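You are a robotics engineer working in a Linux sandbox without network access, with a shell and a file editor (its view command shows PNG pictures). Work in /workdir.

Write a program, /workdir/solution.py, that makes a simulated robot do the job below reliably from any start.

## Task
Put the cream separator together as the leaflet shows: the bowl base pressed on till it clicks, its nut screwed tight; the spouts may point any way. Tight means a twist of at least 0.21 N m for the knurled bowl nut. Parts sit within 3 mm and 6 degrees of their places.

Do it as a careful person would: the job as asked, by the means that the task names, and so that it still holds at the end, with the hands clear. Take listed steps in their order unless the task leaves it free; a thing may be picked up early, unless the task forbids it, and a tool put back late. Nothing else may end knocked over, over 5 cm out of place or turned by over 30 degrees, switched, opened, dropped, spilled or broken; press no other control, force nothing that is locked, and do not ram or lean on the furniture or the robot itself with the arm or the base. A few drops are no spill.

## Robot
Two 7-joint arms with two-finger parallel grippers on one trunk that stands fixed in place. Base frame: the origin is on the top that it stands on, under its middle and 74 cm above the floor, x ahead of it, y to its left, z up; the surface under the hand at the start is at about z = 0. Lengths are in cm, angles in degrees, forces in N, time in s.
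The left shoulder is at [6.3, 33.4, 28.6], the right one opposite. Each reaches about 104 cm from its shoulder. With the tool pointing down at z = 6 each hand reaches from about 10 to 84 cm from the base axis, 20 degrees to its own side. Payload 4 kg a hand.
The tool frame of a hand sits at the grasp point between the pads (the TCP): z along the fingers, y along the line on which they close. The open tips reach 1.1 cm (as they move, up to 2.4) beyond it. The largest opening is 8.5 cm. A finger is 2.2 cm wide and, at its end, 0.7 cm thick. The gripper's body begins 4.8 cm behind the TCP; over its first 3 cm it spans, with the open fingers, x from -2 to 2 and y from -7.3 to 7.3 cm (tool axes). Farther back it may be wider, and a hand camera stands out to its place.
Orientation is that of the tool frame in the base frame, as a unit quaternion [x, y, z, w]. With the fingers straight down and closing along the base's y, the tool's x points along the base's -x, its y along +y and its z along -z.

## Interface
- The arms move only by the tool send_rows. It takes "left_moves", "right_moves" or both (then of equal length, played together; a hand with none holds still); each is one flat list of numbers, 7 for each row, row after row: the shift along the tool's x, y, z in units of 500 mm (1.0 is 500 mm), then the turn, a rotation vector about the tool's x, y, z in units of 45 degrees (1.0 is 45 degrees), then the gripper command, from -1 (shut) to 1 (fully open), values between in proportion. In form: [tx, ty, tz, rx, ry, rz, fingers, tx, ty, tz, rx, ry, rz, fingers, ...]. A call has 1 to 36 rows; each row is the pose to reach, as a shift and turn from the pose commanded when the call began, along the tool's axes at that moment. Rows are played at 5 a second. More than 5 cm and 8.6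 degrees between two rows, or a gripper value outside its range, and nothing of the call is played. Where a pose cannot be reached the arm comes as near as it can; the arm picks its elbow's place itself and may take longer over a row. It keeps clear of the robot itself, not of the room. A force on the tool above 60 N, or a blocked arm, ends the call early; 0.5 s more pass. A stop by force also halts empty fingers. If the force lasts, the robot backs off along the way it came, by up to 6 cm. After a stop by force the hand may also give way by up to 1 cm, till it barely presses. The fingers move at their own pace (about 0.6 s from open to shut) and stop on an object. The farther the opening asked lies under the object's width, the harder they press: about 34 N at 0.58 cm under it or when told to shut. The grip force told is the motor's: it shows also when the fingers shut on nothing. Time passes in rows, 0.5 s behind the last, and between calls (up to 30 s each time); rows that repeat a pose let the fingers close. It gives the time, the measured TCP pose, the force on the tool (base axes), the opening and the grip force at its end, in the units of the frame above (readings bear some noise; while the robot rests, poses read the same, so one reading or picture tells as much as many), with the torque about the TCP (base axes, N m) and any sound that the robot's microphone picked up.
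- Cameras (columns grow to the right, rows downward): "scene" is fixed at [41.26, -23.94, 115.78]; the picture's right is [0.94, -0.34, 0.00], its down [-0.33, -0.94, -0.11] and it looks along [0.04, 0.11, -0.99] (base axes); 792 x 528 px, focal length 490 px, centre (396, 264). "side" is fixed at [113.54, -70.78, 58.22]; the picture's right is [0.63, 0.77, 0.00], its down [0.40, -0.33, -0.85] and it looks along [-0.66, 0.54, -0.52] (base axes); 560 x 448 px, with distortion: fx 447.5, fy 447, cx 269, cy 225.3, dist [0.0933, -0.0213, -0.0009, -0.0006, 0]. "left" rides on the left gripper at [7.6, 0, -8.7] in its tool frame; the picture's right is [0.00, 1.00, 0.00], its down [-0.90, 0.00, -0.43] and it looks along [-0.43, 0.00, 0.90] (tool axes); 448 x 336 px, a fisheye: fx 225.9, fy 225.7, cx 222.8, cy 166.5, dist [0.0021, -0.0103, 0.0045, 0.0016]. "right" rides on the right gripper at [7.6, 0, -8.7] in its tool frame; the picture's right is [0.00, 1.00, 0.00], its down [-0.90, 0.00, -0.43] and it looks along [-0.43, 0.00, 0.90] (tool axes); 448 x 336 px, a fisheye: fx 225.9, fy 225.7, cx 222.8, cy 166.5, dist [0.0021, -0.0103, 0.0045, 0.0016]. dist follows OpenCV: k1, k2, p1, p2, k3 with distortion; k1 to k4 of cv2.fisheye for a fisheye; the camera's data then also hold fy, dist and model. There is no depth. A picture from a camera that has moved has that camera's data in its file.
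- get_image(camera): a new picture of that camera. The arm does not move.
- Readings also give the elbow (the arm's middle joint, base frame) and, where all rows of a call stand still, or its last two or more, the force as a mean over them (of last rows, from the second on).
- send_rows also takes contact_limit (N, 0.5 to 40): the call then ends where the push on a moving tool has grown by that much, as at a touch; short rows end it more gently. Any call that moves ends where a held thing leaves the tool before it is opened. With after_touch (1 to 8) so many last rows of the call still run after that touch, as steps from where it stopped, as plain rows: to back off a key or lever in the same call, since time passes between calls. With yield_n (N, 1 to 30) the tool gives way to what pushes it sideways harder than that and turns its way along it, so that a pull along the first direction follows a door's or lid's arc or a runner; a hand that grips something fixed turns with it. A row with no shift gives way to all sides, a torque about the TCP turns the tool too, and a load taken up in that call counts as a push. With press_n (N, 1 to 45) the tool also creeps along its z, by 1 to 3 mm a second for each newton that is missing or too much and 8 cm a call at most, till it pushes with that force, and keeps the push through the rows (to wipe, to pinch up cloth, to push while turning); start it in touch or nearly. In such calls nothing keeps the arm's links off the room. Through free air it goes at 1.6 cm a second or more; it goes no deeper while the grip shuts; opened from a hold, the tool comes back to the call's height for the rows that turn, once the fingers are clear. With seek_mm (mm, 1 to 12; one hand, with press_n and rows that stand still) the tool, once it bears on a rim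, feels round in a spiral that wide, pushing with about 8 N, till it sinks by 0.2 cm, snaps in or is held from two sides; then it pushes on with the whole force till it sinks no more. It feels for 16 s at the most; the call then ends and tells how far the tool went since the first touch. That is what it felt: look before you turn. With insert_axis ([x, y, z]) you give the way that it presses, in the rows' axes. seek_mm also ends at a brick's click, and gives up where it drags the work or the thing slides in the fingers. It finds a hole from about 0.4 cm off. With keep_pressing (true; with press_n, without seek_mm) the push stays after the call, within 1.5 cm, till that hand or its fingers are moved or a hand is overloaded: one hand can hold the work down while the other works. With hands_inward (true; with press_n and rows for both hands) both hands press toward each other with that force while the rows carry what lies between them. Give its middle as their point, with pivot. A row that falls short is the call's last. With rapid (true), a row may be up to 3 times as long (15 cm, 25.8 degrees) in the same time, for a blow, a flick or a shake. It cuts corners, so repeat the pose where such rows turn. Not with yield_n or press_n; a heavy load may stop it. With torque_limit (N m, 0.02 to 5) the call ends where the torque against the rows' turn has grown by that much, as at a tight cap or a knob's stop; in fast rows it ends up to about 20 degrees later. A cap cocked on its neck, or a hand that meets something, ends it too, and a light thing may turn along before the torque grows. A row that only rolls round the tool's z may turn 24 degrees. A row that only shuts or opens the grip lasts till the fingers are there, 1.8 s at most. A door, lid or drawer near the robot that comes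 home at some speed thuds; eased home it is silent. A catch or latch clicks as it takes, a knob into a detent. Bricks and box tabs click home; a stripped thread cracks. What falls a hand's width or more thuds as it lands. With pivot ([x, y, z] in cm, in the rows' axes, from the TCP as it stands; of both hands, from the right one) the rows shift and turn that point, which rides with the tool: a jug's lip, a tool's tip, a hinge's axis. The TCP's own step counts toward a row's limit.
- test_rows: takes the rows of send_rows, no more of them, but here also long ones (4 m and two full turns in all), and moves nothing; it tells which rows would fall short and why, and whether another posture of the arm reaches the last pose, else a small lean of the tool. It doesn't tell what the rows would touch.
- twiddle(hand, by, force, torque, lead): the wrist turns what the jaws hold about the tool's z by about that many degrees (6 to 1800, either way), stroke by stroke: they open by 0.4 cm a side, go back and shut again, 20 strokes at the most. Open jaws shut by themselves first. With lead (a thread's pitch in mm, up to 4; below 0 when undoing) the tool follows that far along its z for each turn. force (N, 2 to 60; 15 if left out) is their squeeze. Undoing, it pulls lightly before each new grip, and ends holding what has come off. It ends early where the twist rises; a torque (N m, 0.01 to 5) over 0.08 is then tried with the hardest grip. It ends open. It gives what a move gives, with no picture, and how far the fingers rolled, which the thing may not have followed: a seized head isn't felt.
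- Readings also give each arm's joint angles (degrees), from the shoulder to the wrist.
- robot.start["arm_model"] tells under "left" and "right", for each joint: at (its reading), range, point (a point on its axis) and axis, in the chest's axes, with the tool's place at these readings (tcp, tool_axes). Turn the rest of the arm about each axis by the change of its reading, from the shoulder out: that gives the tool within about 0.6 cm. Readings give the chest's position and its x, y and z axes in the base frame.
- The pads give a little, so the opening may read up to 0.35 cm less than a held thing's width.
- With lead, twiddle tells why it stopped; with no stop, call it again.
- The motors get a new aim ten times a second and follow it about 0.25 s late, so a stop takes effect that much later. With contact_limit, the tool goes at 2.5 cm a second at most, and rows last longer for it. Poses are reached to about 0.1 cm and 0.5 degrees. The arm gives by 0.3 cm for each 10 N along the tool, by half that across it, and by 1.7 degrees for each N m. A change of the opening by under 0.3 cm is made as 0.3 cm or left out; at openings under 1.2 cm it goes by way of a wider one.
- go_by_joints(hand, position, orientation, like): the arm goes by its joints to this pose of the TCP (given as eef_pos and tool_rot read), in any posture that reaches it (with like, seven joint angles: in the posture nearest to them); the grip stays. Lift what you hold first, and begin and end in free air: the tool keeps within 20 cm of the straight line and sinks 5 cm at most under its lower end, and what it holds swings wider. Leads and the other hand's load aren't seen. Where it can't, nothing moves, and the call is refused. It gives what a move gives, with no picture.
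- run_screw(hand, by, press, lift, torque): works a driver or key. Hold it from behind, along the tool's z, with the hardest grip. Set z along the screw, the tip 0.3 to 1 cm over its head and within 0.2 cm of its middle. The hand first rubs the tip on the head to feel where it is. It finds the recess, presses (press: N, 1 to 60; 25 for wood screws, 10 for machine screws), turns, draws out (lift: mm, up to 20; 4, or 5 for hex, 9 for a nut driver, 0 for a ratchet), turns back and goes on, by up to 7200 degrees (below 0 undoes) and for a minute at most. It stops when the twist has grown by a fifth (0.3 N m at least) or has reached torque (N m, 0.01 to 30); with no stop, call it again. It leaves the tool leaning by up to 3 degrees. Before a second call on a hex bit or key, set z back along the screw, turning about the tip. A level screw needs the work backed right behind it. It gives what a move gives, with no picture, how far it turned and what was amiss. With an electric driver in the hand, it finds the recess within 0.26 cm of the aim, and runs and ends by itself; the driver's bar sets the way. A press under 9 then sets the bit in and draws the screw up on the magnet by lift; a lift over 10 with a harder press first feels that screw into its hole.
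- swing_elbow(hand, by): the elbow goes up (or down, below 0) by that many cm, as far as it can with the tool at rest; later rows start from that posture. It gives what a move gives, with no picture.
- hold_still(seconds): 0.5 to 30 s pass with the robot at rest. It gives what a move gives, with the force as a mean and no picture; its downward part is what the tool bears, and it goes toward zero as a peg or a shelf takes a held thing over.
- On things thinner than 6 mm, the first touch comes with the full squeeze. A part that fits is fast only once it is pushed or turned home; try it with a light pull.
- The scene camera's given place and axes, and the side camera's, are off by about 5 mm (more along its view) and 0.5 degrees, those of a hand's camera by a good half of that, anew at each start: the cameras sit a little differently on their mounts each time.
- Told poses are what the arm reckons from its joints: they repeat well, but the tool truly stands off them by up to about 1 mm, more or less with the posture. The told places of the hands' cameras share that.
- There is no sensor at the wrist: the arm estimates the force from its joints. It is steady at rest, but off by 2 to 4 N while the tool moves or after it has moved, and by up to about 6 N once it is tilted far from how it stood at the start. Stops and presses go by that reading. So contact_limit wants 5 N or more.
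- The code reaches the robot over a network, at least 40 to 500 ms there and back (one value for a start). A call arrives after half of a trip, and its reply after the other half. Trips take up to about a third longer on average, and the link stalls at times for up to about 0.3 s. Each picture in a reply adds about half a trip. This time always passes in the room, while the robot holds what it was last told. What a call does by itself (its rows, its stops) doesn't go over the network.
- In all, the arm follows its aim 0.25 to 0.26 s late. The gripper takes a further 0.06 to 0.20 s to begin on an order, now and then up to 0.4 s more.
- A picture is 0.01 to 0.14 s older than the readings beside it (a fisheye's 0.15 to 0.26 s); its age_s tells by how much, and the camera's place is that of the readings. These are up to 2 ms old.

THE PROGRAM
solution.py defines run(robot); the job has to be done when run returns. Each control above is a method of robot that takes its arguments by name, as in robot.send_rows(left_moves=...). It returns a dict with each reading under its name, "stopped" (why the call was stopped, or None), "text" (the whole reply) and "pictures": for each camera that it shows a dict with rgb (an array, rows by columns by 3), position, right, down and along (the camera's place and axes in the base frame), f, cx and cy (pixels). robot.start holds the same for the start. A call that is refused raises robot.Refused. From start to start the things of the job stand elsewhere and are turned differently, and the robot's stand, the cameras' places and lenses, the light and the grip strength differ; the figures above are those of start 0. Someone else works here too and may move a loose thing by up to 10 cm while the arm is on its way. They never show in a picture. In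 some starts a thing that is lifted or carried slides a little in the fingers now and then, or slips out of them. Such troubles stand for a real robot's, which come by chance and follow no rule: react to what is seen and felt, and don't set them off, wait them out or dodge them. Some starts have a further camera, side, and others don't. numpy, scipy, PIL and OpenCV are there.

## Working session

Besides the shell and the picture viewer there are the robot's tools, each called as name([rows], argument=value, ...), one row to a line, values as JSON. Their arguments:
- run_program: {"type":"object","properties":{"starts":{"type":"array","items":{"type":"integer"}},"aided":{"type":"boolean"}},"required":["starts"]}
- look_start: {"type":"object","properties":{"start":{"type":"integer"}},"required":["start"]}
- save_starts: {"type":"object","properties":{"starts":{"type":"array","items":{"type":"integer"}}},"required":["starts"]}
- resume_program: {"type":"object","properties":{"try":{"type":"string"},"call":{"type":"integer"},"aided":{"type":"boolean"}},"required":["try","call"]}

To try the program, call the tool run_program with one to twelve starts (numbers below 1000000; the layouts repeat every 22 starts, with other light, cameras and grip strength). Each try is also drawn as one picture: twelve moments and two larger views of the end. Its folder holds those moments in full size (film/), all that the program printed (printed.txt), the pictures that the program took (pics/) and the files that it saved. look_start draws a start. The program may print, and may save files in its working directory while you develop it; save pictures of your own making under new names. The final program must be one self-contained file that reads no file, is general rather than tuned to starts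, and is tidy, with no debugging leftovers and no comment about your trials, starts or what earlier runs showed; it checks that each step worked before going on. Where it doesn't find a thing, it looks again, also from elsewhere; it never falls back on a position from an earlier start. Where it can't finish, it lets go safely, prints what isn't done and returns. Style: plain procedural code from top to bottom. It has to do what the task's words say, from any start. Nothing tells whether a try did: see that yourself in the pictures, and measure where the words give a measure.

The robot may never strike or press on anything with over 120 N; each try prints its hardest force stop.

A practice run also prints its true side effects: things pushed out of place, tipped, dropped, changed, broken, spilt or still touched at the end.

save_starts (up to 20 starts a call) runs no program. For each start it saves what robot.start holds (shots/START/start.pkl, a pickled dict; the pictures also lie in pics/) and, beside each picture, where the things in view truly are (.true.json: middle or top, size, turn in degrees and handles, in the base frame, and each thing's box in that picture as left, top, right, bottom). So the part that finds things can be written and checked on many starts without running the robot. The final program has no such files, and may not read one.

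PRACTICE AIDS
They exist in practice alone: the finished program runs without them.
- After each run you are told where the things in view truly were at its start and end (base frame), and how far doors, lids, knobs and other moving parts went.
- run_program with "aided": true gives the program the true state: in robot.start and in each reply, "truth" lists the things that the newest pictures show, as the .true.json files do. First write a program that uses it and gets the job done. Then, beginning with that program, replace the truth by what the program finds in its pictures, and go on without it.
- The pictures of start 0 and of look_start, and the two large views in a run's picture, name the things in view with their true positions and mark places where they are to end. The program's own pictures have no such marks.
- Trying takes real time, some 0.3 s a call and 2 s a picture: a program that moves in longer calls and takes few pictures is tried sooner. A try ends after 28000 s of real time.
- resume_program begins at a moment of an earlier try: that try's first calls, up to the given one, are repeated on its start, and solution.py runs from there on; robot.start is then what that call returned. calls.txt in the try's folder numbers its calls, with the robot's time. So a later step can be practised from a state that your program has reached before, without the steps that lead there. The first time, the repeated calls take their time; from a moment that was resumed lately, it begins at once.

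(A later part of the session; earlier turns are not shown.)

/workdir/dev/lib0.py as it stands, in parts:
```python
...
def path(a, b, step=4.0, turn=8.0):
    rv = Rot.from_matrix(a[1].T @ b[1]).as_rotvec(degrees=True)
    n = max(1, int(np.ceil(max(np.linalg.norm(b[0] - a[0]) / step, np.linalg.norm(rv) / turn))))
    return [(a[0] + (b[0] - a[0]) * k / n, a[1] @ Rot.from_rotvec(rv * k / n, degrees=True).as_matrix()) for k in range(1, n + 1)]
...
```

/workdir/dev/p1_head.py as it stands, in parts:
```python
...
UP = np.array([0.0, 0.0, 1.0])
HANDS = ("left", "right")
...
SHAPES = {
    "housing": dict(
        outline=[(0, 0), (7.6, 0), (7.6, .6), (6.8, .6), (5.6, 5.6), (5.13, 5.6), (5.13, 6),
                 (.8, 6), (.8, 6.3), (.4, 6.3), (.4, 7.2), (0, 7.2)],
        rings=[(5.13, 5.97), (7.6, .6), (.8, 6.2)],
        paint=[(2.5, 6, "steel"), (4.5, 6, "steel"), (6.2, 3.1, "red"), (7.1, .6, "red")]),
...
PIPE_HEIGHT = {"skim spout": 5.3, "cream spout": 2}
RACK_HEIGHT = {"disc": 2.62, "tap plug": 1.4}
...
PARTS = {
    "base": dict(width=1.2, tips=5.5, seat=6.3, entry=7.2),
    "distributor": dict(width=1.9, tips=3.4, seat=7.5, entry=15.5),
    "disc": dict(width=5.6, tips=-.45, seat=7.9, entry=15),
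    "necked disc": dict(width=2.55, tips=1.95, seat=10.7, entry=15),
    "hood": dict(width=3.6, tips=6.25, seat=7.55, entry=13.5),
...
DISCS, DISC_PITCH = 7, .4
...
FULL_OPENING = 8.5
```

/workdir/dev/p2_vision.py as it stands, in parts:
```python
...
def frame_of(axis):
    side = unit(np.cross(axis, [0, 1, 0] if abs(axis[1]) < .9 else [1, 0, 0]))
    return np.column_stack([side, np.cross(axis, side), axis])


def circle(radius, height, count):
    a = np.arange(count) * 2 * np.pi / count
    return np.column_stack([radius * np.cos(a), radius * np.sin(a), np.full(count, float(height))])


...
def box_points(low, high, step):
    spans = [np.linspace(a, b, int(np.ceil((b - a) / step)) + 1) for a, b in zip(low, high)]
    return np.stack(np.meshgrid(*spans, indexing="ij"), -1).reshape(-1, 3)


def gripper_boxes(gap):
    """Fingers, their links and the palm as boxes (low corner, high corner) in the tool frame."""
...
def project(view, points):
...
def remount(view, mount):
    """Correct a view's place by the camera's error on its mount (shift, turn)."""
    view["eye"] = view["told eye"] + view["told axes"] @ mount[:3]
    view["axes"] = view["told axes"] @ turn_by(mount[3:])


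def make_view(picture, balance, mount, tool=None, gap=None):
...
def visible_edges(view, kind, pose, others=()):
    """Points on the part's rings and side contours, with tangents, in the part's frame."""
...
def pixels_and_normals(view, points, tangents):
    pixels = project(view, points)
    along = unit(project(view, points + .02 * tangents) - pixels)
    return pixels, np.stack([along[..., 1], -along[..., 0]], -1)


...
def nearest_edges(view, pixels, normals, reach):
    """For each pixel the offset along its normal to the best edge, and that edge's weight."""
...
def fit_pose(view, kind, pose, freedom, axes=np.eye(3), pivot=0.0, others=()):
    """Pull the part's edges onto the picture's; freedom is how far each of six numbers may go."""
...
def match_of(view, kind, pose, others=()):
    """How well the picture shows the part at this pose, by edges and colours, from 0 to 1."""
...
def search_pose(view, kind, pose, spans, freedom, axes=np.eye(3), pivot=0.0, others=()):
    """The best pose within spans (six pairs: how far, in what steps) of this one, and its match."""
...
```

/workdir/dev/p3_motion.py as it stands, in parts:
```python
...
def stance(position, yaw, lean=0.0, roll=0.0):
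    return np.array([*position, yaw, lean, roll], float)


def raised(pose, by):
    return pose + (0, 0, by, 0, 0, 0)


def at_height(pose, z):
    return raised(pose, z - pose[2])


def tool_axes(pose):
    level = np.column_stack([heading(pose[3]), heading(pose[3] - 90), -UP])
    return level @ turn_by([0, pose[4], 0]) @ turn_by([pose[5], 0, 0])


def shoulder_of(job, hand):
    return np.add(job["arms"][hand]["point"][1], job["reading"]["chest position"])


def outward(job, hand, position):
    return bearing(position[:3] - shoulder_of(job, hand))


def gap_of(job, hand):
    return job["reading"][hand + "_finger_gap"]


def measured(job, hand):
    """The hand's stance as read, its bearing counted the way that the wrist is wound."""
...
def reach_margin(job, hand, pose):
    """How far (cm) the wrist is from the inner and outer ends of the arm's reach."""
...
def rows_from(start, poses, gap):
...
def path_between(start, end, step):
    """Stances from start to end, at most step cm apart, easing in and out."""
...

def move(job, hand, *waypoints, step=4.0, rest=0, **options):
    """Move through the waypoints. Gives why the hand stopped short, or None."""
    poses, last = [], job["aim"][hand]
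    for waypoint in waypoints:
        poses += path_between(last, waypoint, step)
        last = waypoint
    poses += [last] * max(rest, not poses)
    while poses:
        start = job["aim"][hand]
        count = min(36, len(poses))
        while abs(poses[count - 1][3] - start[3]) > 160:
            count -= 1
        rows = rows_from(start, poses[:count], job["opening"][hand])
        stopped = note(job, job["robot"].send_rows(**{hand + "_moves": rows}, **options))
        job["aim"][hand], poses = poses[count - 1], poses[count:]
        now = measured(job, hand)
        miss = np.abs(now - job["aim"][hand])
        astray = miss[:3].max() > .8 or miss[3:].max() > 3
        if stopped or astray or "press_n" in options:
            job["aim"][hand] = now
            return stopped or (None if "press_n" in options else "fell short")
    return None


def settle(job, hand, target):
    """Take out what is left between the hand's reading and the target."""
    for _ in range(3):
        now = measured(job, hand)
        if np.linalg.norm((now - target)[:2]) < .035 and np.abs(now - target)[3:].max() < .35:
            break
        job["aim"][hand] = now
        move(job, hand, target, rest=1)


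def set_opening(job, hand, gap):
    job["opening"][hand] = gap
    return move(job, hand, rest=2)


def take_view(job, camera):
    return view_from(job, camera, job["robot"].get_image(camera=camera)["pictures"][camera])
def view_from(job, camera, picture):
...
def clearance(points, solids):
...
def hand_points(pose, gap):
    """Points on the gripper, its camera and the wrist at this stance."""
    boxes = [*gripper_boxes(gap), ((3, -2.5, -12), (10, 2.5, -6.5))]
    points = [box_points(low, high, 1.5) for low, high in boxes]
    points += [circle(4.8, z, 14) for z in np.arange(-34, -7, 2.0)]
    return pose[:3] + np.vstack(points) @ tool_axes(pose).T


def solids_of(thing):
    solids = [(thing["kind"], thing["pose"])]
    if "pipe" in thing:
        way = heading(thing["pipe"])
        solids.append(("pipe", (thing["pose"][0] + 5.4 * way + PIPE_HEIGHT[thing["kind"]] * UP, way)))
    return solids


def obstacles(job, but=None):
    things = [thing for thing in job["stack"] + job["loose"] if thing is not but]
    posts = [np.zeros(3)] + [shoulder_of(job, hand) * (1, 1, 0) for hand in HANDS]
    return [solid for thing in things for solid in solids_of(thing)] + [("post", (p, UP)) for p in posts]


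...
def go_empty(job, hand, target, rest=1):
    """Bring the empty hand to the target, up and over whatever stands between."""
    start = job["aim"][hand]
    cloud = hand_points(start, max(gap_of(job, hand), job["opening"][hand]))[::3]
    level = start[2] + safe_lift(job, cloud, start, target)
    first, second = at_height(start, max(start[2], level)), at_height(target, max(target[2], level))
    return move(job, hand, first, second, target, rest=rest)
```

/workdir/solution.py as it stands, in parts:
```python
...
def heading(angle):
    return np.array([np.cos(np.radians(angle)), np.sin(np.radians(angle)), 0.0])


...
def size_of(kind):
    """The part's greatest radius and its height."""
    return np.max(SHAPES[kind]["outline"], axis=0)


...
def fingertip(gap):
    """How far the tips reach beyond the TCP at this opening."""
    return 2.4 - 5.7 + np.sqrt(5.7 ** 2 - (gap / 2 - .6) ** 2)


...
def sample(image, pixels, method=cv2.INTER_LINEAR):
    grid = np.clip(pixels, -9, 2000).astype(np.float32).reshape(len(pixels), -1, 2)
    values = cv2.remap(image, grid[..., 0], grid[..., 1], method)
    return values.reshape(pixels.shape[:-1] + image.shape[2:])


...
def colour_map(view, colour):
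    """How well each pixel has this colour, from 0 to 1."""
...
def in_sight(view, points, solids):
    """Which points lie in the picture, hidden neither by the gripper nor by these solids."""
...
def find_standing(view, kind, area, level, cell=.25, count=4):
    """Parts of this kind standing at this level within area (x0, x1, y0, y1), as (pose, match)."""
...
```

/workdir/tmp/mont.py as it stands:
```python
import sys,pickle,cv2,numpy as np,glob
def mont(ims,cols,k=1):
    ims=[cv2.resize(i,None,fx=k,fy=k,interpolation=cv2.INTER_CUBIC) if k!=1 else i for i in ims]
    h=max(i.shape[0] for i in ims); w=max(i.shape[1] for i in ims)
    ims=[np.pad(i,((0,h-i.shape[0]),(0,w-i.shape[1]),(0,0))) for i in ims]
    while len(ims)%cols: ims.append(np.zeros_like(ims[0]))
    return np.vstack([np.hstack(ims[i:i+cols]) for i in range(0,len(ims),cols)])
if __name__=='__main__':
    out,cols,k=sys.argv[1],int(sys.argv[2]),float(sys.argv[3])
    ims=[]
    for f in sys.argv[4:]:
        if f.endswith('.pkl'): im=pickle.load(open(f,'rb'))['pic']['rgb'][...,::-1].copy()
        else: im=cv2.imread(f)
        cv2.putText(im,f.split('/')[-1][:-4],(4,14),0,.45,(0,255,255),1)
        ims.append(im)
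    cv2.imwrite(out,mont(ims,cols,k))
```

View /workdir/tmp/m.png

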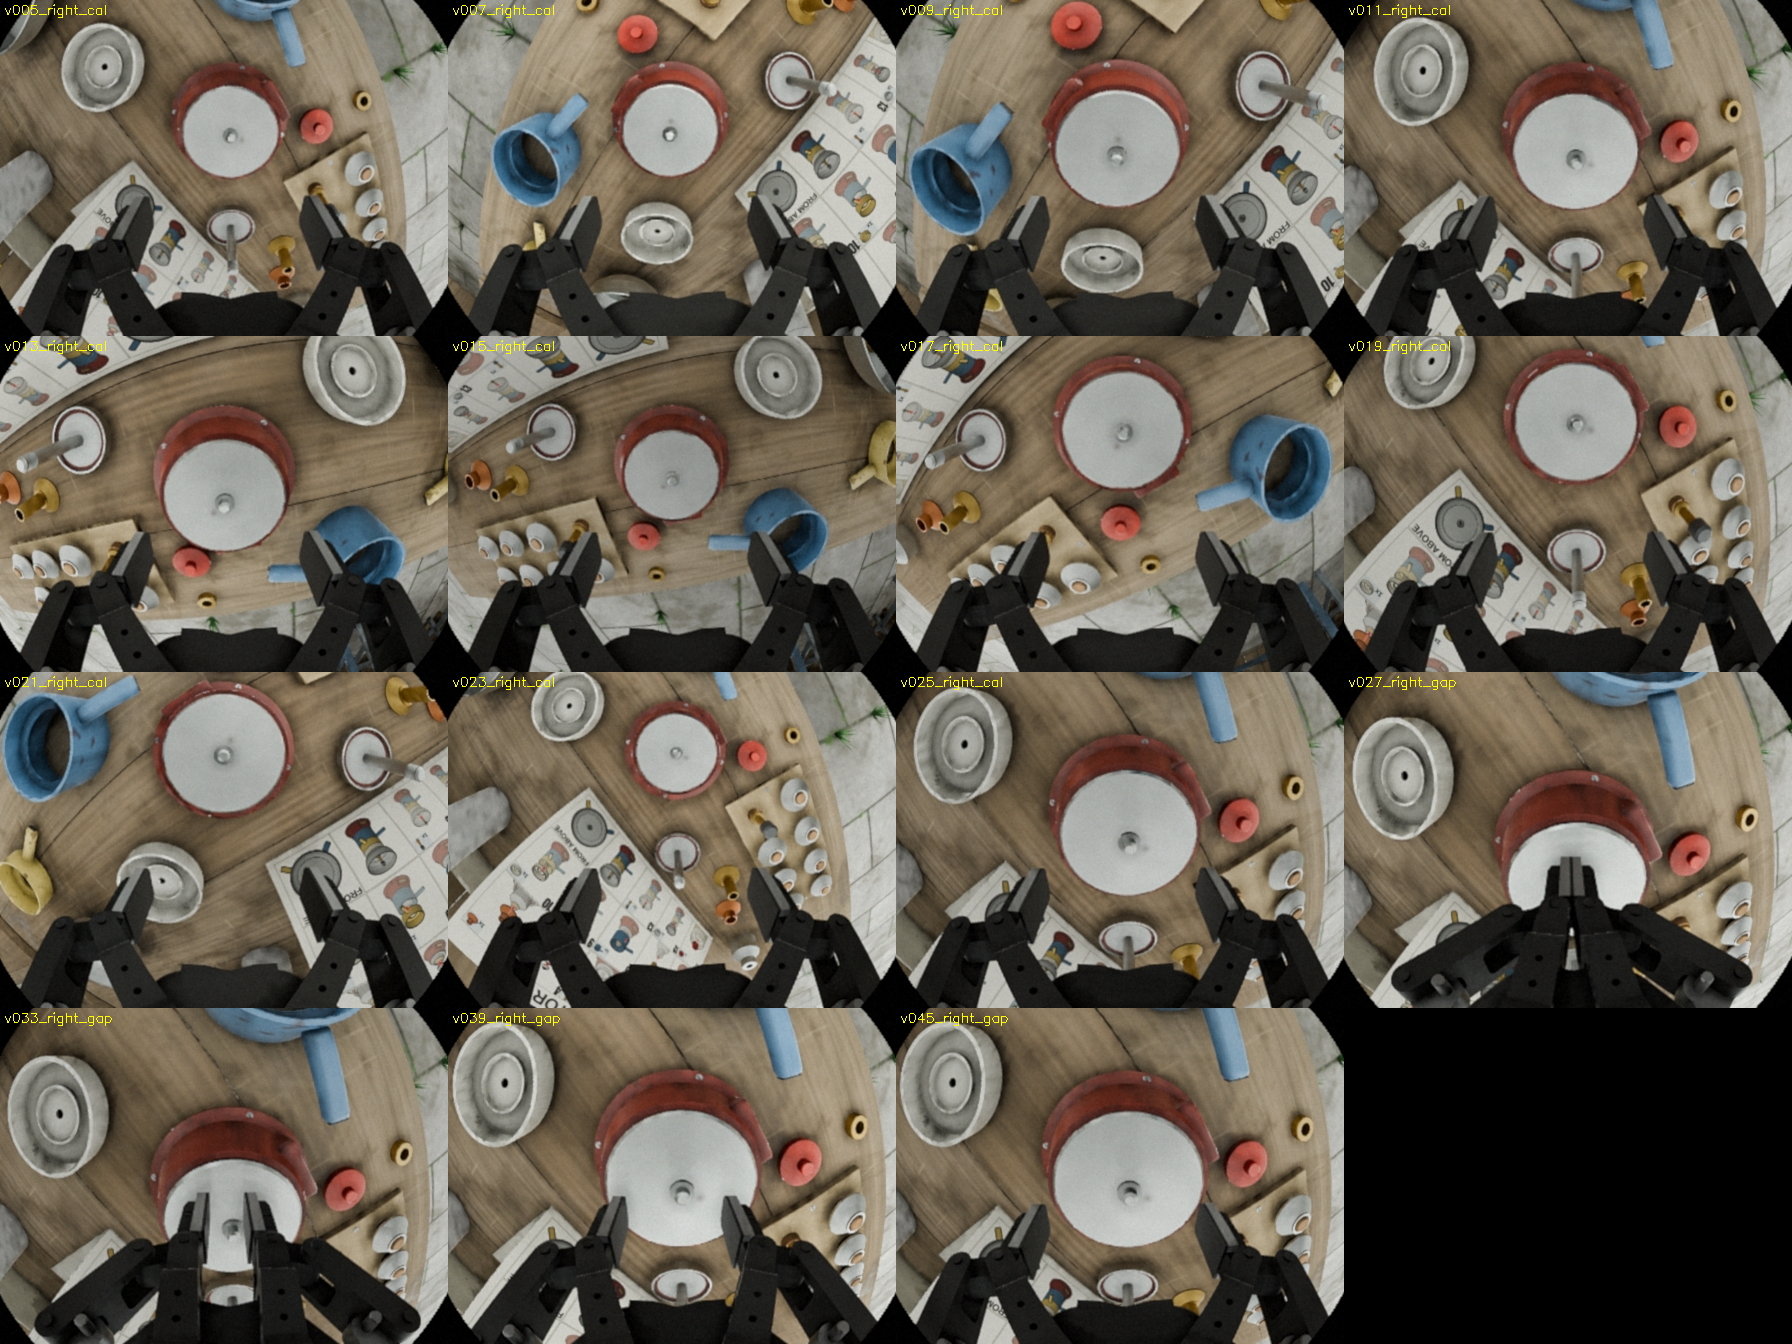

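```bash
cd /workdir; cat > dev/devlib.py <<'E'
import sys,pickle,glob,os,time
sys.path.insert(0,'/workdir/tmp')
_src=''.join(open('/workdir/dev/'+f).read() for f in sorted(os.listdir('/workdir/dev')) if f[0]=='p' and f[1].isdigit() and f.endswith('.py'))
exec(compile(_src,'parts','exec'))
from mont import mont
np.set_printoptions(suppress=True, precision=2, linewidth=220)
def load(f,mount=None):
    d=pickle.load(open(f,'rb'))
    v=make_view(d['pic'],d['balance'],d['mount'] if mount is None else mount,d['tool'],d['gap'])
    v['d']=d
    return v
def draw(v,things,k=3,crop=None,others=()):
    im=cv2.resize(v['d']['pic']['rgb'][...,::-1],None,fx=k,fy=k,interpolation=cv2.INTER_CUBIC)
    cols=[(0,255,0),(255,0,255),(0,255,255),(255,255,0)]
    for n,(kind,pose) in enumerate(things):
        pts,_=visible_edges(v,kind,pose,others)
        if len(pts)==0: continue
        for p in project(v,pose[0]+pts@frame_of(pose[1]).T):
            cv2.circle(im,(int((p[0]+.5)*k*4-2),int((p[1]+.5)*k*4-2)),4,cols[n%4],-1,cv2.LINE_AA,2)
    if crop is not None:
        c=((project(v,crop[0])+.5)*k).astype(int); r=int(crop[1]*k)
        im=np.pad(im,((r,r),(r,r),(0,0)))[max(c[1],0):c[1]+2*r,max(c[0],0):c[0]+2*r]
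    return im
E
cat > tmp/cal1.py <<'E'
exec(open('/workdir/dev/devlib.py').read())
def seen_edges(view, kind, pose):
    points, tangents = visible_edges(view, kind, pose)
    pixels, normals = pixels_and_normals(view, pose[0] + points, tangents)
    offsets, weights = nearest_edges(view, pixels, normals, 1.5)
    return points, pixels + offsets[:, None] * normals, normals, weights
def calibrate(views, foot, free_z=0.02, show=False):
    seen=[]
    for v in views:
        remount(v,np.zeros(6))
        pose,match=search_pose(v,'housing',(foot,UP),[(1.2,.2),(1.2,.2),(0.6,.3),(0,1),(0,1),(0,1)],(1,1,1,2,2,0),pivot=6)
        if show: print(pose,match)
        seen.append(seen_edges(v,'housing',pose))
    def misfit(x,per=False):
        out=[]
        for v,(points,pixels,normals,weights) in zip(views,seen):
            remount(v,x[:6])
            out.append(((project(v,points+x[6:])-pixels)*normals).sum(1)*weights)
        if per: return out
        return np.r_[np.concatenate(out),x[:6]/.35*1.,x[8]/free_z]
    r=least_squares(misfit,np.r_[np.zeros(6),foot],loss='cauchy',f_scale=.6)
    if show: print([round(float(np.median(abs(o))),2) for o in misfit(r.x,True)])
    return r.x
views=[load(f) for f in sorted(glob.glob('runs/007_start3/v0[0-4]*.pkl'))]
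t=time.time()
x=calibrate(views[:11],np.array([40.52,20.1,0]),show=True); print(x,time.time()-t)
print(calibrate(views[:11],np.array([40.52,20.1,0]),free_z=1))
for idx in ([0,1,2,3,4,5],[1,2,3,4,9,10],[2,3,4,9],[2,4,9,10],[6,7,8,9,10],[1,3,5,7],[2,3,4,7,9]):
    print(idx,calibrate([views[i] for i in idx],np.array([40.52,20.1,0])))
for v in views:
    remount(v,x[:6]); p=fit_pose(v,'housing',(x[6:],UP),(1,1,0,0,0,0)); p3=fit_pose(v,'housing',(x[6:],UP),(1,1,1,0,0,0)); print(p[0]-x[6:],p3[0]-x[6:],match_of(v,'housing',p))
pickle.dump(x,open('tmp/cal007.pkl','wb'))
ims=[]
for v in views[-4:]:
    im=draw(v,[('housing',(x[6:],UP))],3)
    g=v['d']['gap']
    for low,high in gripper_boxes(g)[1:5]:
        for p in project(v,v['tool'][0]+box_points(low,high,10)@v['tool'][1].T):
            cv2.circle(im,(int((p[0]+.5)*3),int((p[1]+.5)*3)),2,(0,0,255),-1)
    ims.append(im[330:950,300:1050])
cv2.imwrite('tmp/m.png',mont(ims,2))
print(pickle.load(open('tmp/cal005.pkl','rb')))
E
python3 tmp/cal1.py
```

```text
(array([41.29, 20.02, -0.29]), array([ 0.01, -0.  ,  1.  ])) 0.7492223794767541
(array([41.01, 19.71, -0.23]), array([ 0.  , -0.01,  1.  ])) 0.8079445286984343
(array([41.03, 19.68, -0.22]), array([ 0., -0.,  1.])) 0.779830384962189
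(array([41.34, 20.05, -0.21]), array([ 0., -0.,  1.])) 0.7441437479178331
(array([40.89, 20.23, -0.26]), array([ 0., -0.,  1.])) 0.7965071822383919
(array([40.86, 20.23, -0.27]), array([-0., -0.,  1.])) 0.752853792537846
(array([40.98, 20.25, -0.27]), array([ 0.01, -0.01,  1.  ])) 0.7210344493095961
(array([41.3 , 20.05, -0.28]), array([ 0., -0.,  1.])) 0.7443289495820447
(array([41.13, 19.71, -0.23]), array([ 0., -0.,  1.])) 0.7860375318706678
(array([41.27, 20.04, -0.36]), array([ 0., -0.,  1.])) 0.7877378680509142
(array([41.34, 20.06, -0.17]), array([ 0., -0.,  1.])) 0.7690874806684076
[0.2, 0.22, 0.17, 0.09, 0.12, 0.25, 0.17, 0.2, 0.19, 0.15, 0.14]
[-0.22  0.33 -0.13  0.1  -0.01  0.27 41.05 19.96 -0.  ] 1.3048584461212158
[-0.22  0.25  0.05  0.1  -0.01  0.27 41.05 19.96 -0.2 ]
[0, 1, 2, 3, 4, 5] [-0.17  0.37 -0.13  0.19 -0.16  0.51 41.05 19.96 -0.  ]
[1, 2, 3, 4, 9, 10] [-0.21  0.34 -0.12  0.14 -0.02  0.33 41.06 19.96 -0.  ]
[2, 3, 4, 9] [-0.19  0.35 -0.13  0.15 -0.09  0.39 41.06 19.96 -0.  ]
[2, 4, 9, 10] [-0.2   0.32 -0.12  0.08 -0.07  0.39 41.06 19.96 -0.  ]
[6, 7, 8, 9, 10] [-0.24  0.31 -0.12  0.06  0.09  0.2  41.06 19.96 -0.  ]
[1, 3, 5, 7] [-0.28  0.35 -0.13  0.12  0.16  0.14 41.04 19.97 -0.  ]
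[2, 3, 4, 7, 9] [-0.22  0.35 -0.14  0.14  0.01  0.3  41.06 19.96 -0.  ]
[0. 0. 0.] [ 0.   -0.01 -0.03] 0.7516866333041566
[-0.    0.01  0.  ] [-0.    0.01  0.01] 0.8086565792218174
[0.02 0.   0.  ] [ 0.02 -0.    0.03] 0.7776998014432648
[0.01 0.01 0.  ] [0.01 0.02 0.04] 0.7409026406677088
[-0.    0.01  0.  ] [ 0.    0.01 -0.02] 0.7886464330324063
[-0.06  0.02  0.  ] [-0.05  0.02 -0.03] 0.7514795593480588
[0.02 0.   0.  ] [ 0.02 -0.   -0.  ] 0.6952505405813781
[-0.01 -0.    0.  ] [-0.01 -0.   -0.  ] 0.7402186249694938
[0.02 0.   0.  ] [0.02 0.   0.02] 0.7912381118137021
[-0.01  0.02  0.  ] [-0.01 -0.01 -0.13] 0.782260663034314
[-0.01 -0.01  0.  ] [-0.    0.01  0.07] 0.7539906592553072
[-0.01 -0.03  0.  ] [-0.01 -0.02  0.07] 0.743518501754363
[-0.02 -0.04  0.  ] [-0.01 -0.01  0.07] 0.7291902116621555
[-0.02 -0.01  0.  ] [-0.02 -0.    0.06] 0.7581128207655596
[-0.01 -0.04  0.  ] [-0.   -0.03  0.06] 0.7503014433522988
{'right': array([-0.12,  0.34, -0.14,  0.1 , -0.34,  0.32]), 'left': array([-0.07,  0.22,  0.39, -0.03,  0.04, -0.09])}
```

View /workdir/tmp/m.png

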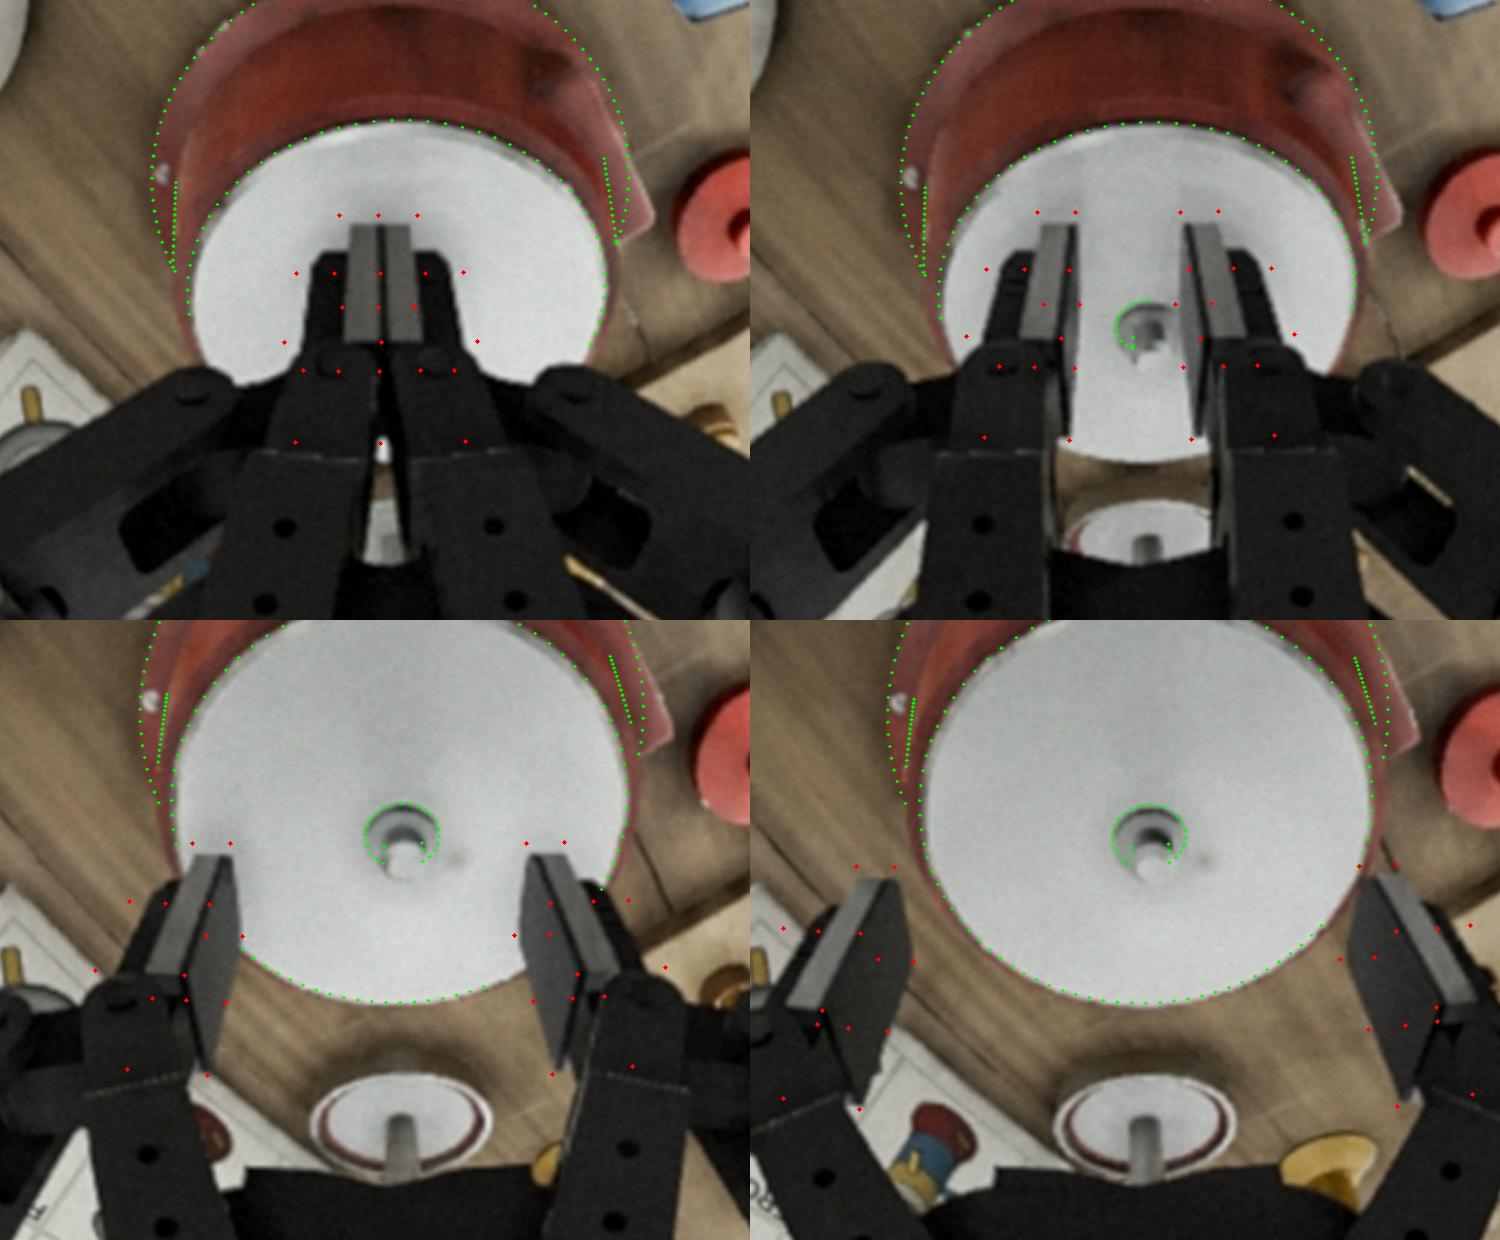

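```bash
cd /workdir; python3 - <<'E'
p=open('dev/p3_motion.py').read()
a=p.index('def move(job'); b=p.index('def set_opening')
p=p[:a]+'''def move(job, hand, *waypoints, step=4.0, rest=0, **options):
    """Move through the waypoints. Gives why the hand stopped short, or None."""
    poses, last = [], job["aim"][hand]
    for waypoint in waypoints:
        poses += path_between(last, waypoint, step)
        last = waypoint
    poses += [last] * max(rest, not poses)
    while poses:
        start = job["aim"][hand]
        count = min(36, len(poses))
        while abs(poses[count - 1][3] - start[3]) > 160:
            count -= 1
        rows = rows_from(start, poses[:count], job["opening"][hand])
        stopped = note(job, job["robot"].send_rows(**{hand + "_moves": rows}, **options))
        end, poses, now = poses[count - 1], poses[count:], measured(job, hand)
        miss = np.abs(now - end)
        if "press_n" in options:
            job["aim"][hand] = now
            return stopped
        if stopped or miss[:3].max() > .8 or miss[3:].max() > 3:
            upright = np.abs(end - start)[[0, 1, 3, 4, 5]].max() < .01 and miss[:2].max() < .3
            job["aim"][hand] = at_height(end, now[2]) if upright else now
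            return stopped or "fell short"
        job["aim"][hand] = end
    return None


def lower(job, hand, z, step=.5, limit=7):
    """Go straight down to this height unless something is in the way. Tells if it got there."""
    for _ in range(4):
        before = job["aim"][hand][2]
        if not move(job, hand, at_height(job["aim"][hand], z), step=step, contact_limit=limit):
            return True
        if before - job["aim"][hand][2] < .12:
            break
        step = min(step, .15)
    return False


'''+p[b:]
open('dev/p3_motion.py','w').write(p)
E
cat > dev/p4_finding.py <<'E'


# ------------------------------------------------------------------ finding things

def around(point, radius):
    x, y = round(float(point[0])), round(float(point[1]))
    return x - radius, x + radius, y - radius, y + radius


def park(job, hand):
    """Take the hand up and out to its own side, where it is in nobody's way."""
    side = 1 if hand == "left" else -1
    home = stance(shoulder_of(job, hand) * (1, 1, 0) + 42 * heading(35 * side) + 42 * UP, 35 * side)
    start = job["aim"][hand]
    if np.linalg.norm(start - home) > 1:
        move(job, hand, at_height(start, max(start[2], 36)), home)


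def take_turn(job, hand):
    job["hand"] = hand
    park(job, HANDS[hand == "left"])


def find_housing(views):
    found = [result for view in views for result in find_standing(view, "housing", WHOLE_TABLE, 0)]
    pose, match = max(found, key=lambda result: result[1], default=(None, 0))
    return pose[0] if match > .5 else None


def seen_edges(view, kind, pose):
    points, tangents = visible_edges(view, kind, pose)
    frame = frame_of(pose[1])
    pixels, normals = pixels_and_normals(view, pose[0] + points @ frame.T, tangents @ frame.T)
    offsets, weights = nearest_edges(view, pixels, normals, 1.5)
    return points, pixels + offsets[:, None] * normals, normals, weights


def calibrate(job, hand, housing):
    """Learn how the hand's camera sits and where the spindle is, from views round the housing."""
    views, edges = [], []
    for turn, z, back in ((0, 25, 5), (-90, 17, 5), (-100, 13, 0), (0, 12, 0), (100, 13, 0),
                          (90, 17, 5)):
        yaw = outward(job, hand, housing) + turn
        target = stance(housing + z * UP - back * heading(yaw), yaw)
        if reach_margin(job, hand, target) < 0:
            target = stance(housing + z * UP, yaw)
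        go_empty(job, hand, target)
        view = take_view(job, hand)
        for rough, _ in find_standing(view, "housing", around(housing, 5), 0, count=1):
            pose, match = search_pose(view, "housing", rough, [(.4, .2)] * 2 + [(.9, .3)] + [(0, 1)] * 3,
                                      (1, 1, 1, 2, 2, 0), pivot=6)
            if match > .5:
                views.append(view)
                edges.append(seen_edges(view, "housing", pose))
    if len(views) < 4:
        return []

    def misfit(x):
        errors = [x[:6] / .35]
        for view, (points, pixels, normals, weights) in zip(views, edges):
            remount(view, x[:6])
            errors.append(((project(view, points + (*x[6:], 0)) - pixels) * normals).sum(1) * weights)
        return np.concatenate(errors)

    best = least_squares(misfit, np.r_[np.zeros(6), housing[:2]], loss="cauchy", f_scale=.6).x
    misfit(best)
    job["mount"][hand], job["centre"][hand] = best[:6], np.r_[best[6:], 0]
    return views


def pipe_bearing(views, kind, pose):
    """Which way a spout's pipe points."""
    angles, scores = np.arange(-180, 180, 4), 0
    colour = SHAPES[kind]["paint"][0][2]
    for view in views:
        spots = np.array([[pose[0] + radius * heading(angle) + PIPE_HEIGHT[kind] * UP
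                           for radius in (8.5, 9.5, 10.5, 11.3)] for angle in angles])
        scores = scores + sample(colour_map(view, colour), project(view, spots)).mean(1)
    return float(angles[np.argmax(ndimage.gaussian_filter1d(scores, 1, mode="wrap"))])


def shown(view, kind, pose, others=()):
    """Whether enough of the part would be in this picture to judge it."""
    radius, height = SHAPES[kind]["rings"][0]
    spots = pose[0] + circle(radius + .1, height + .1, 16) @ frame_of(pose[1]).T
    return in_sight(view, spots, others).mean() > .7


def survey(job, views, kinds):
    """List the loose parts of these kinds that the views agree on, the likeliest first."""
    stack = [solid for thing in job["stack"] for solid in solids_of(thing)]
    area = around(job["stack"][0]["pose"][0], 65)
    guesses = []
    for kind in dict.fromkeys(kinds):
        level, places = RACK_HEIGHT.get(kind, 0), []
        for view in views:
            for pose, match in find_standing(view, kind, area, level, count=kinds.count(kind) + 3):
                if match > .4 and all(np.linalg.norm(pose[0] - other[0]) > 1.2 for other in places):
                    places.append(pose)
        for pose in places:
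            matches = [match_of(view, kind, fit_pose(view, kind, pose, (1, 1, 0, 0, 0, 0)), stack)
                       for view in views if shown(view, kind, pose, stack)]
            best = sorted(matches)[::-1][:3]
            guesses.append({"kind": kind, "pose": pose, "match": sum(best) / (len(best) + .3)})
    found = []
    for guess in sorted(guesses, key=lambda guess: -guess["match"] - .012 * size_of(guess["kind"])[0]):
        kind, foot = guess["kind"], guess["pose"][0]
        free = all(np.hypot(*(foot - other["pose"][0])[:2])
                   > .8 * (size_of(kind)[0] + size_of(other["kind"])[0])
                   for other in found + job["stack"][:1])
        wanted = sum(other["kind"] == kind for other in found) < kinds.count(kind)
        if free and wanted and guess["match"] > .35:
            if kind in PIPE_HEIGHT:
                guess["pipe"] = pipe_bearing(views, kind, guess["pose"])
            found.append(guess)
    job["loose"] = found
E
cat > dev/p5_job.py <<'E'


# ------------------------------------------------------------------ taking and placing parts
# A hold is a part's pose in the tool's frame.

def hold_of(pose, part):
    axes = tool_axes(pose)
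    return (part[0] - pose[:3]) @ axes, part[1] @ axes


def part_at(pose, hold):
    axes = tool_axes(pose)
    return pose[:3] + axes @ hold[0], axes @ hold[1]


def stance_for(hold, foot, yaw):
    """The stance that stands the held part upright with its foot here."""
    x, y, z = -hold[1]
    pose = stance(foot, yaw, -np.degrees(np.arctan2(x, np.hypot(y, z))), np.degrees(np.arctan2(y, z)))
    pose[:3] -= tool_axes(pose) @ hold[0]
    return pose


def seat_of(job, kind):
    laid = sum(thing["kind"] == kind for thing in job["stack"])
    return PARTS[kind]["seat"] + laid * DISC_PITCH


def stack_top(job):
    return max(thing["pose"][0][2] + size_of(thing["kind"])[1] for thing in job["stack"])


def grasp_stance(kind, foot, yaw, lean, side):
    """Where the hand takes a part that stands here; side tells which wall of a wide part."""
    part = PARTS[kind]
    tips = foot + part["tips"] * UP + part.get("wall", 0) * heading(yaw + 90 * side)
    pose = stance(tips + 1.1 * np.sin(np.radians(lean)) * (UP - heading(yaw) * .5), yaw, lean)
    pose[:3] -= tool_axes(pose)[:, 2] * fingertip(part["width"])
    return pose


def opening_for(kind):
    return PARTS[kind]["width"] + (1.2 if kind == "disc" else 1.6)


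def plan_grasp(job, thing, hands):
    """The best way to take this part to the separator, as (score, hand, yaw, lean, side)."""
    kind, foot = thing["kind"], thing["pose"][0]
    solids, plans = obstacles(job, thing) + solids_of(thing)[1:], []
    for hand in hands:
        above = job["centre"][hand] + (stack_top(job) + 1.5) * UP
        for lean in (0, 8, 14, 20):
            for turn in range(-90, 91, 15):
                for side in (1, -1) if "wall" in PARTS[kind] else (0,):
                    yaw = outward(job, hand, foot) + turn
                    grasp = grasp_stance(kind, foot, yaw, lean, side)
                    over = grasp_stance(kind, above, outward(job, hand, above), lean, side)
                    reach = min(reach_margin(job, hand, pose) for pose in (grasp, raised(grasp, 10), over))
                    if reach > 0:
                        room = min(clearance(hand_points(raised(grasp, up), opening_for(kind)), solids)
                                   for up in (0, 4))
                        score = (3 * min(room, 1.5) + .3 * min(reach, 3) - .12 * lean - abs(turn) / 120
                                 + .5 * (hand == job["hand"]))
                        plans.append((score, hand, yaw, lean, side))
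            if plans and max(plans)[0] > 4.5:
                break
    return max(plans, default=None)


def plan_placing(job, hand, thing, hold):
    """The hand's bearing at the separator: outward, unless a pipe should point elsewhere."""
    centre = job["centre"][hand]
    ahead = outward(job, hand, centre)
    if "pipe" not in thing:
        return ahead
    later = [other["pose"][0] for other in job["loose"] if other is not thing]
    scores = {}
    for turn in range(-120, 121, 10):
        over = stance_for(hold, centre + (stack_top(job) + 1.5) * UP, ahead + turn)
        end = centre + 11 * heading(thing["pipe"] + ahead + turn - job["aim"][hand][3])
        room = min([np.hypot(*(end - foot)[:2]) for foot in later] + [15])
        scores[ahead + turn] = room + 5 * min(reach_margin(job, hand, over), 1) - abs(turn) / 40
    return max(scores, key=scores.get)


def spot(job, view, thing, radius):
    """Look for the part within radius of where it was, and note where it is."""
    kind, foot = thing["kind"], thing["pose"][0]
    twins = [other["pose"][0] for other in job["loose"] if other is not thing and other["kind"] == kind]
    found = [(pose, match) for pose, match in find_standing(view, kind, around(foot, radius + 9), foot[2], .2, 6)
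             if match > .5 and np.linalg.norm(pose[0] - foot) < radius
             and all(np.linalg.norm(pose[0] - twin) > 3 for twin in twins)]
    if found:
        thing["pose"], thing["match"] = found[0]
        if kind in PIPE_HEIGHT:
            thing["pipe"] = pipe_bearing([view], kind, thing["pose"])
    return bool(found)


def pick_up(job, thing):
    """Take the part. Gives the hold, or None."""
    kind = thing["kind"]
    _, hand, yaw, lean, side = plan_grasp(job, thing, list(job["centre"]))
    take_turn(job, hand)
    job["opening"][hand] = opening_for(kind)
    grasp = grasp_stance(kind, thing["pose"][0], yaw, lean, side)
    over = thing["pose"][0][2] + size_of(kind)[1] + 3.2
    go_empty(job, hand, at_height(grasp, max(over + 3, 12)))
    if not spot(job, take_view(job, hand), thing, 11):
        return None
    _, hand, yaw, lean, side = plan_grasp(job, thing, [hand])
    grasp = grasp_stance(kind, thing["pose"][0], yaw, lean, side)
    go_empty(job, hand, at_height(grasp, over))
    if not spot(job, take_view(job, hand), thing, 3):
        return None
    grasp = grasp_stance(kind, thing["pose"][0], yaw, lean, side)
    move(job, hand, at_height(grasp, over))
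    if not lower(job, hand, grasp[2]):
        return None
    take_view(job, hand)
    set_opening(job, hand, 0)
    view = take_view(job, hand)
    pose = fit_pose(view, kind, thing["pose"], (1, 1, 0, 0, 0, 0))
    log('gripped', kind, thing['pose'][0], pose[0], match_of(view, kind, pose))
    return hold_of(measured(job, hand), pose)


def check_hold(job, hand, kind, hold):
    view = take_view(job, hand)
    now = measured(job, hand)
    pose = fit_pose(view, kind, part_at(now, hold), (1, .2, 1, 1, 8, 0), tool_axes(now), PARTS[kind]["tips"])
    seen = hold_of(now, pose)
    log('hold', kind, hold, seen, match_of(view, kind, pose))
    return seen


def put_on(job, hand, thing, hold):
    kind, centre = thing["kind"], job["centre"][hand]
    seat, entry = seat_of(job, kind), PARTS[kind]["entry"]
    yaw = plan_placing(job, hand, thing, hold)
    turn = yaw - job["aim"][hand][3]
    hover = stance_for(hold, centre + (stack_top(job) + 1) * UP, yaw)
    level = max(hover[2], hover[2] - stack_top(job) + 11)
    start = job["aim"][hand]
    move(job, hand, raised(start, 2.5), step=1)
    move(job, hand, at_height(start, level), at_height(hover, level), hover, rest=1)
    check_hold(job, hand, kind, hold)
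    offset = hover[2] - stack_top(job) - 1
    lowest = max(seat - .4, 10.6 if kind == "disc" else 0)
    lower(job, hand, offset + entry + .3)
    lower(job, hand, offset + max(entry - .8, lowest), step=.15)
    lower(job, hand, offset + max(seat + .8, lowest))
    lower(job, hand, offset + lowest, step=.15)
    log('down', kind, part_at(measured(job, hand), hold), 'seat', seat)
    if kind == "base":
        move(job, hand, rest=15, press_n=30)
        log('pressed', kind, part_at(measured(job, hand), hold), 'seat', seat)
    take_view(job, hand)
    if kind == "nut":
        tighten(job, hand)
    set_opening(job, hand, opening_for(kind))
    job["loose"] = [other for other in job["loose"] if other is not thing]
    thing["pose"] = (centre + seat * UP, UP)
    if "pipe" in thing:
        thing["pipe"] += turn
    job["stack"].append(thing)
    move(job, hand, at_height(job["aim"][hand], stack_top(job) + 3.5), step=2, rest=1)
    view = take_view(job, hand)
    pose, match = search_pose(view, kind, thing["pose"], [(.2, .1), (.2, .1), (1.5, .15), (0, 1), (0, 1), (0, 1)], (.3, .3, 1, 2, 2, 0))
    log('placed', kind, pose[0] - centre, pose[1], match)


def tighten(job, hand):
    for _ in range(4):
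        note(job, job["robot"].twiddle(hand=hand, by=1800, force=15, torque=.3, lead=1.5))
        job["aim"][hand] = measured(job, hand)
        take_view(job, hand)
        break
E
cat >> dev/p1_head.py <<'E'
WHOLE_TABLE = (0, 95, -95, 95)
ORDER = ["base", "distributor", *["disc"] * DISCS, "necked disc", "hood", "nut", "skim spout",
         "cream spout", "float chamber", "float", "tank", "tap plug"]
E
cat > dev/instr.py <<'E'


import pickle, time, copy
np.set_printoptions(suppress=True, precision=2, linewidth=220)
def log(*a): print(*a, flush=True)
DEV = dict(n=0, tag='')
_note = note
def note(job, r):
    DEV['n']+=1
    s=_note(job, r)
    h=job.get('hand') or 'right'
    extra=[l for l in r['text'].split('\n') if not l.startswith(('left_','right_','time_s','chest','left joints','right joints'))]
    extra=[e.replace("the force on the tool changed by as much as was asked; the commanded pose now lies on the row's line, as far along as the tool got",'touch') for e in extra]
    log('  #%d t=%.1f %s'%(DEV['n'],r['time_s'],h[0]), measured(job,h),'F',r[h+'_force'],'T',r[h+'_wrist_torque'],'gap',r[h+'_finger_gap'],r[h+'_gripper_force'],extra or '')
    return s
def take_view(job, camera):
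    r = job["robot"].get_image(camera=camera); DEV['n']+=1
    v = view_from(job, camera, r["pictures"][camera])
    pickle.dump(dict(pic=r['pictures'][camera],tool=v['tool'],gap=gap_of(job,camera) if camera in HANDS else None,balance=job['balance'][camera],mount=job['mount'].get(camera,np.zeros(6)),truth=r.get('truth'),stack=job['stack'],loose=job['loose'],centre=job['centre'],hold=job.get('hold')),open('v%03d_%s_%s.pkl'%(DEV['n'],camera,DEV['tag'].replace(' ','')),'wb'))
    return v
def checkpoint(job):
    pickle.dump({k:v for k,v in job.items() if k!='robot'},open('job%03d.pkl'%DEV['n'],'wb'))
    log('== checkpoint',DEV['n'],[t['kind'] for t in job['stack']][-1:])
E
cat > dev/e3.py <<'E'
RESUME = None
def run(robot):
    if RESUME:
        job = pickle.load(open('/workdir/runs/%s/job%03d.pkl'%RESUME,'rb')); job['robot']=robot; DEV['n']=RESUME[1]
    else:
        job = dict(robot=robot, reading=robot.start, arms=robot.start['arm_model'], balance={}, mount={}, centre={}, stack=[], loose=[], hand=None)
        job['aim'] = {h: measured(job, h) for h in HANDS}
        job['opening'] = {h: FULL_OPENING for h in HANDS}
        first = {c: view_from(job, c, robot.start['pictures'][c]) for c in robot.start['pictures']}
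        housing = find_housing(first.values()); log(housing)
        job['stack'].append(dict(kind='housing', pose=(housing, UP)))
        views = []
        for hand in HANDS:
            park(job, hand)
        views.append(take_view(job, 'scene'))
        for hand in HANDS:
            DEV['tag']='cal'
            if reach_margin(job, hand, stance(housing + 22 * UP, outward(job, hand, housing))) > 0:
                take_turn(job, hand)
                if calibrate(job, hand, housing):
                    log(job['mount'], job['centre'])
                    remount(first[hand], job['mount'][hand]); views.append(first[hand])
                    DEV['tag']='survey'
                    for turn in (40, -40):
                        go_empty(job, hand, stance(housing + 34 * UP - 8 * heading(outward(job, hand, housing)), outward(job, hand, housing) + turn, 12))
                        views.append(take_view(job, hand))
        t=time.time(); survey(job, views[::-1], ORDER); log('survey', time.time()-t)
        for t in job['loose']: log(t)
    for kind in ORDER[len(job['stack'])-1:]:
        checkpoint(job)
        DEV['tag']=kind
        thing = min((t for t in job['loose'] if t['kind']==kind), key=lambda t: np.linalg.norm(t['pose'][0]-job['stack'][0]['pose'][0]))
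        hold = pick_up(job, thing)
        if hold is None:
            log('no hold'); return
        put_on(job, job['hand'], thing, hold)
        if len(job['stack'])>STOP: break
    checkpoint(job)
STOP=4
E
cat > dev/build.sh <<'E'
#!/bin/sh
cd /workdir; cat dev/p[0-9]_*.py dev/instr.py dev/$1 > solution.py; python3 -c "import ast;ast.parse(open('/workdir/solution.py').read())"
E
chmod +x dev/build.sh; dev/build.sh e3.py
```

```text
(no output)
```

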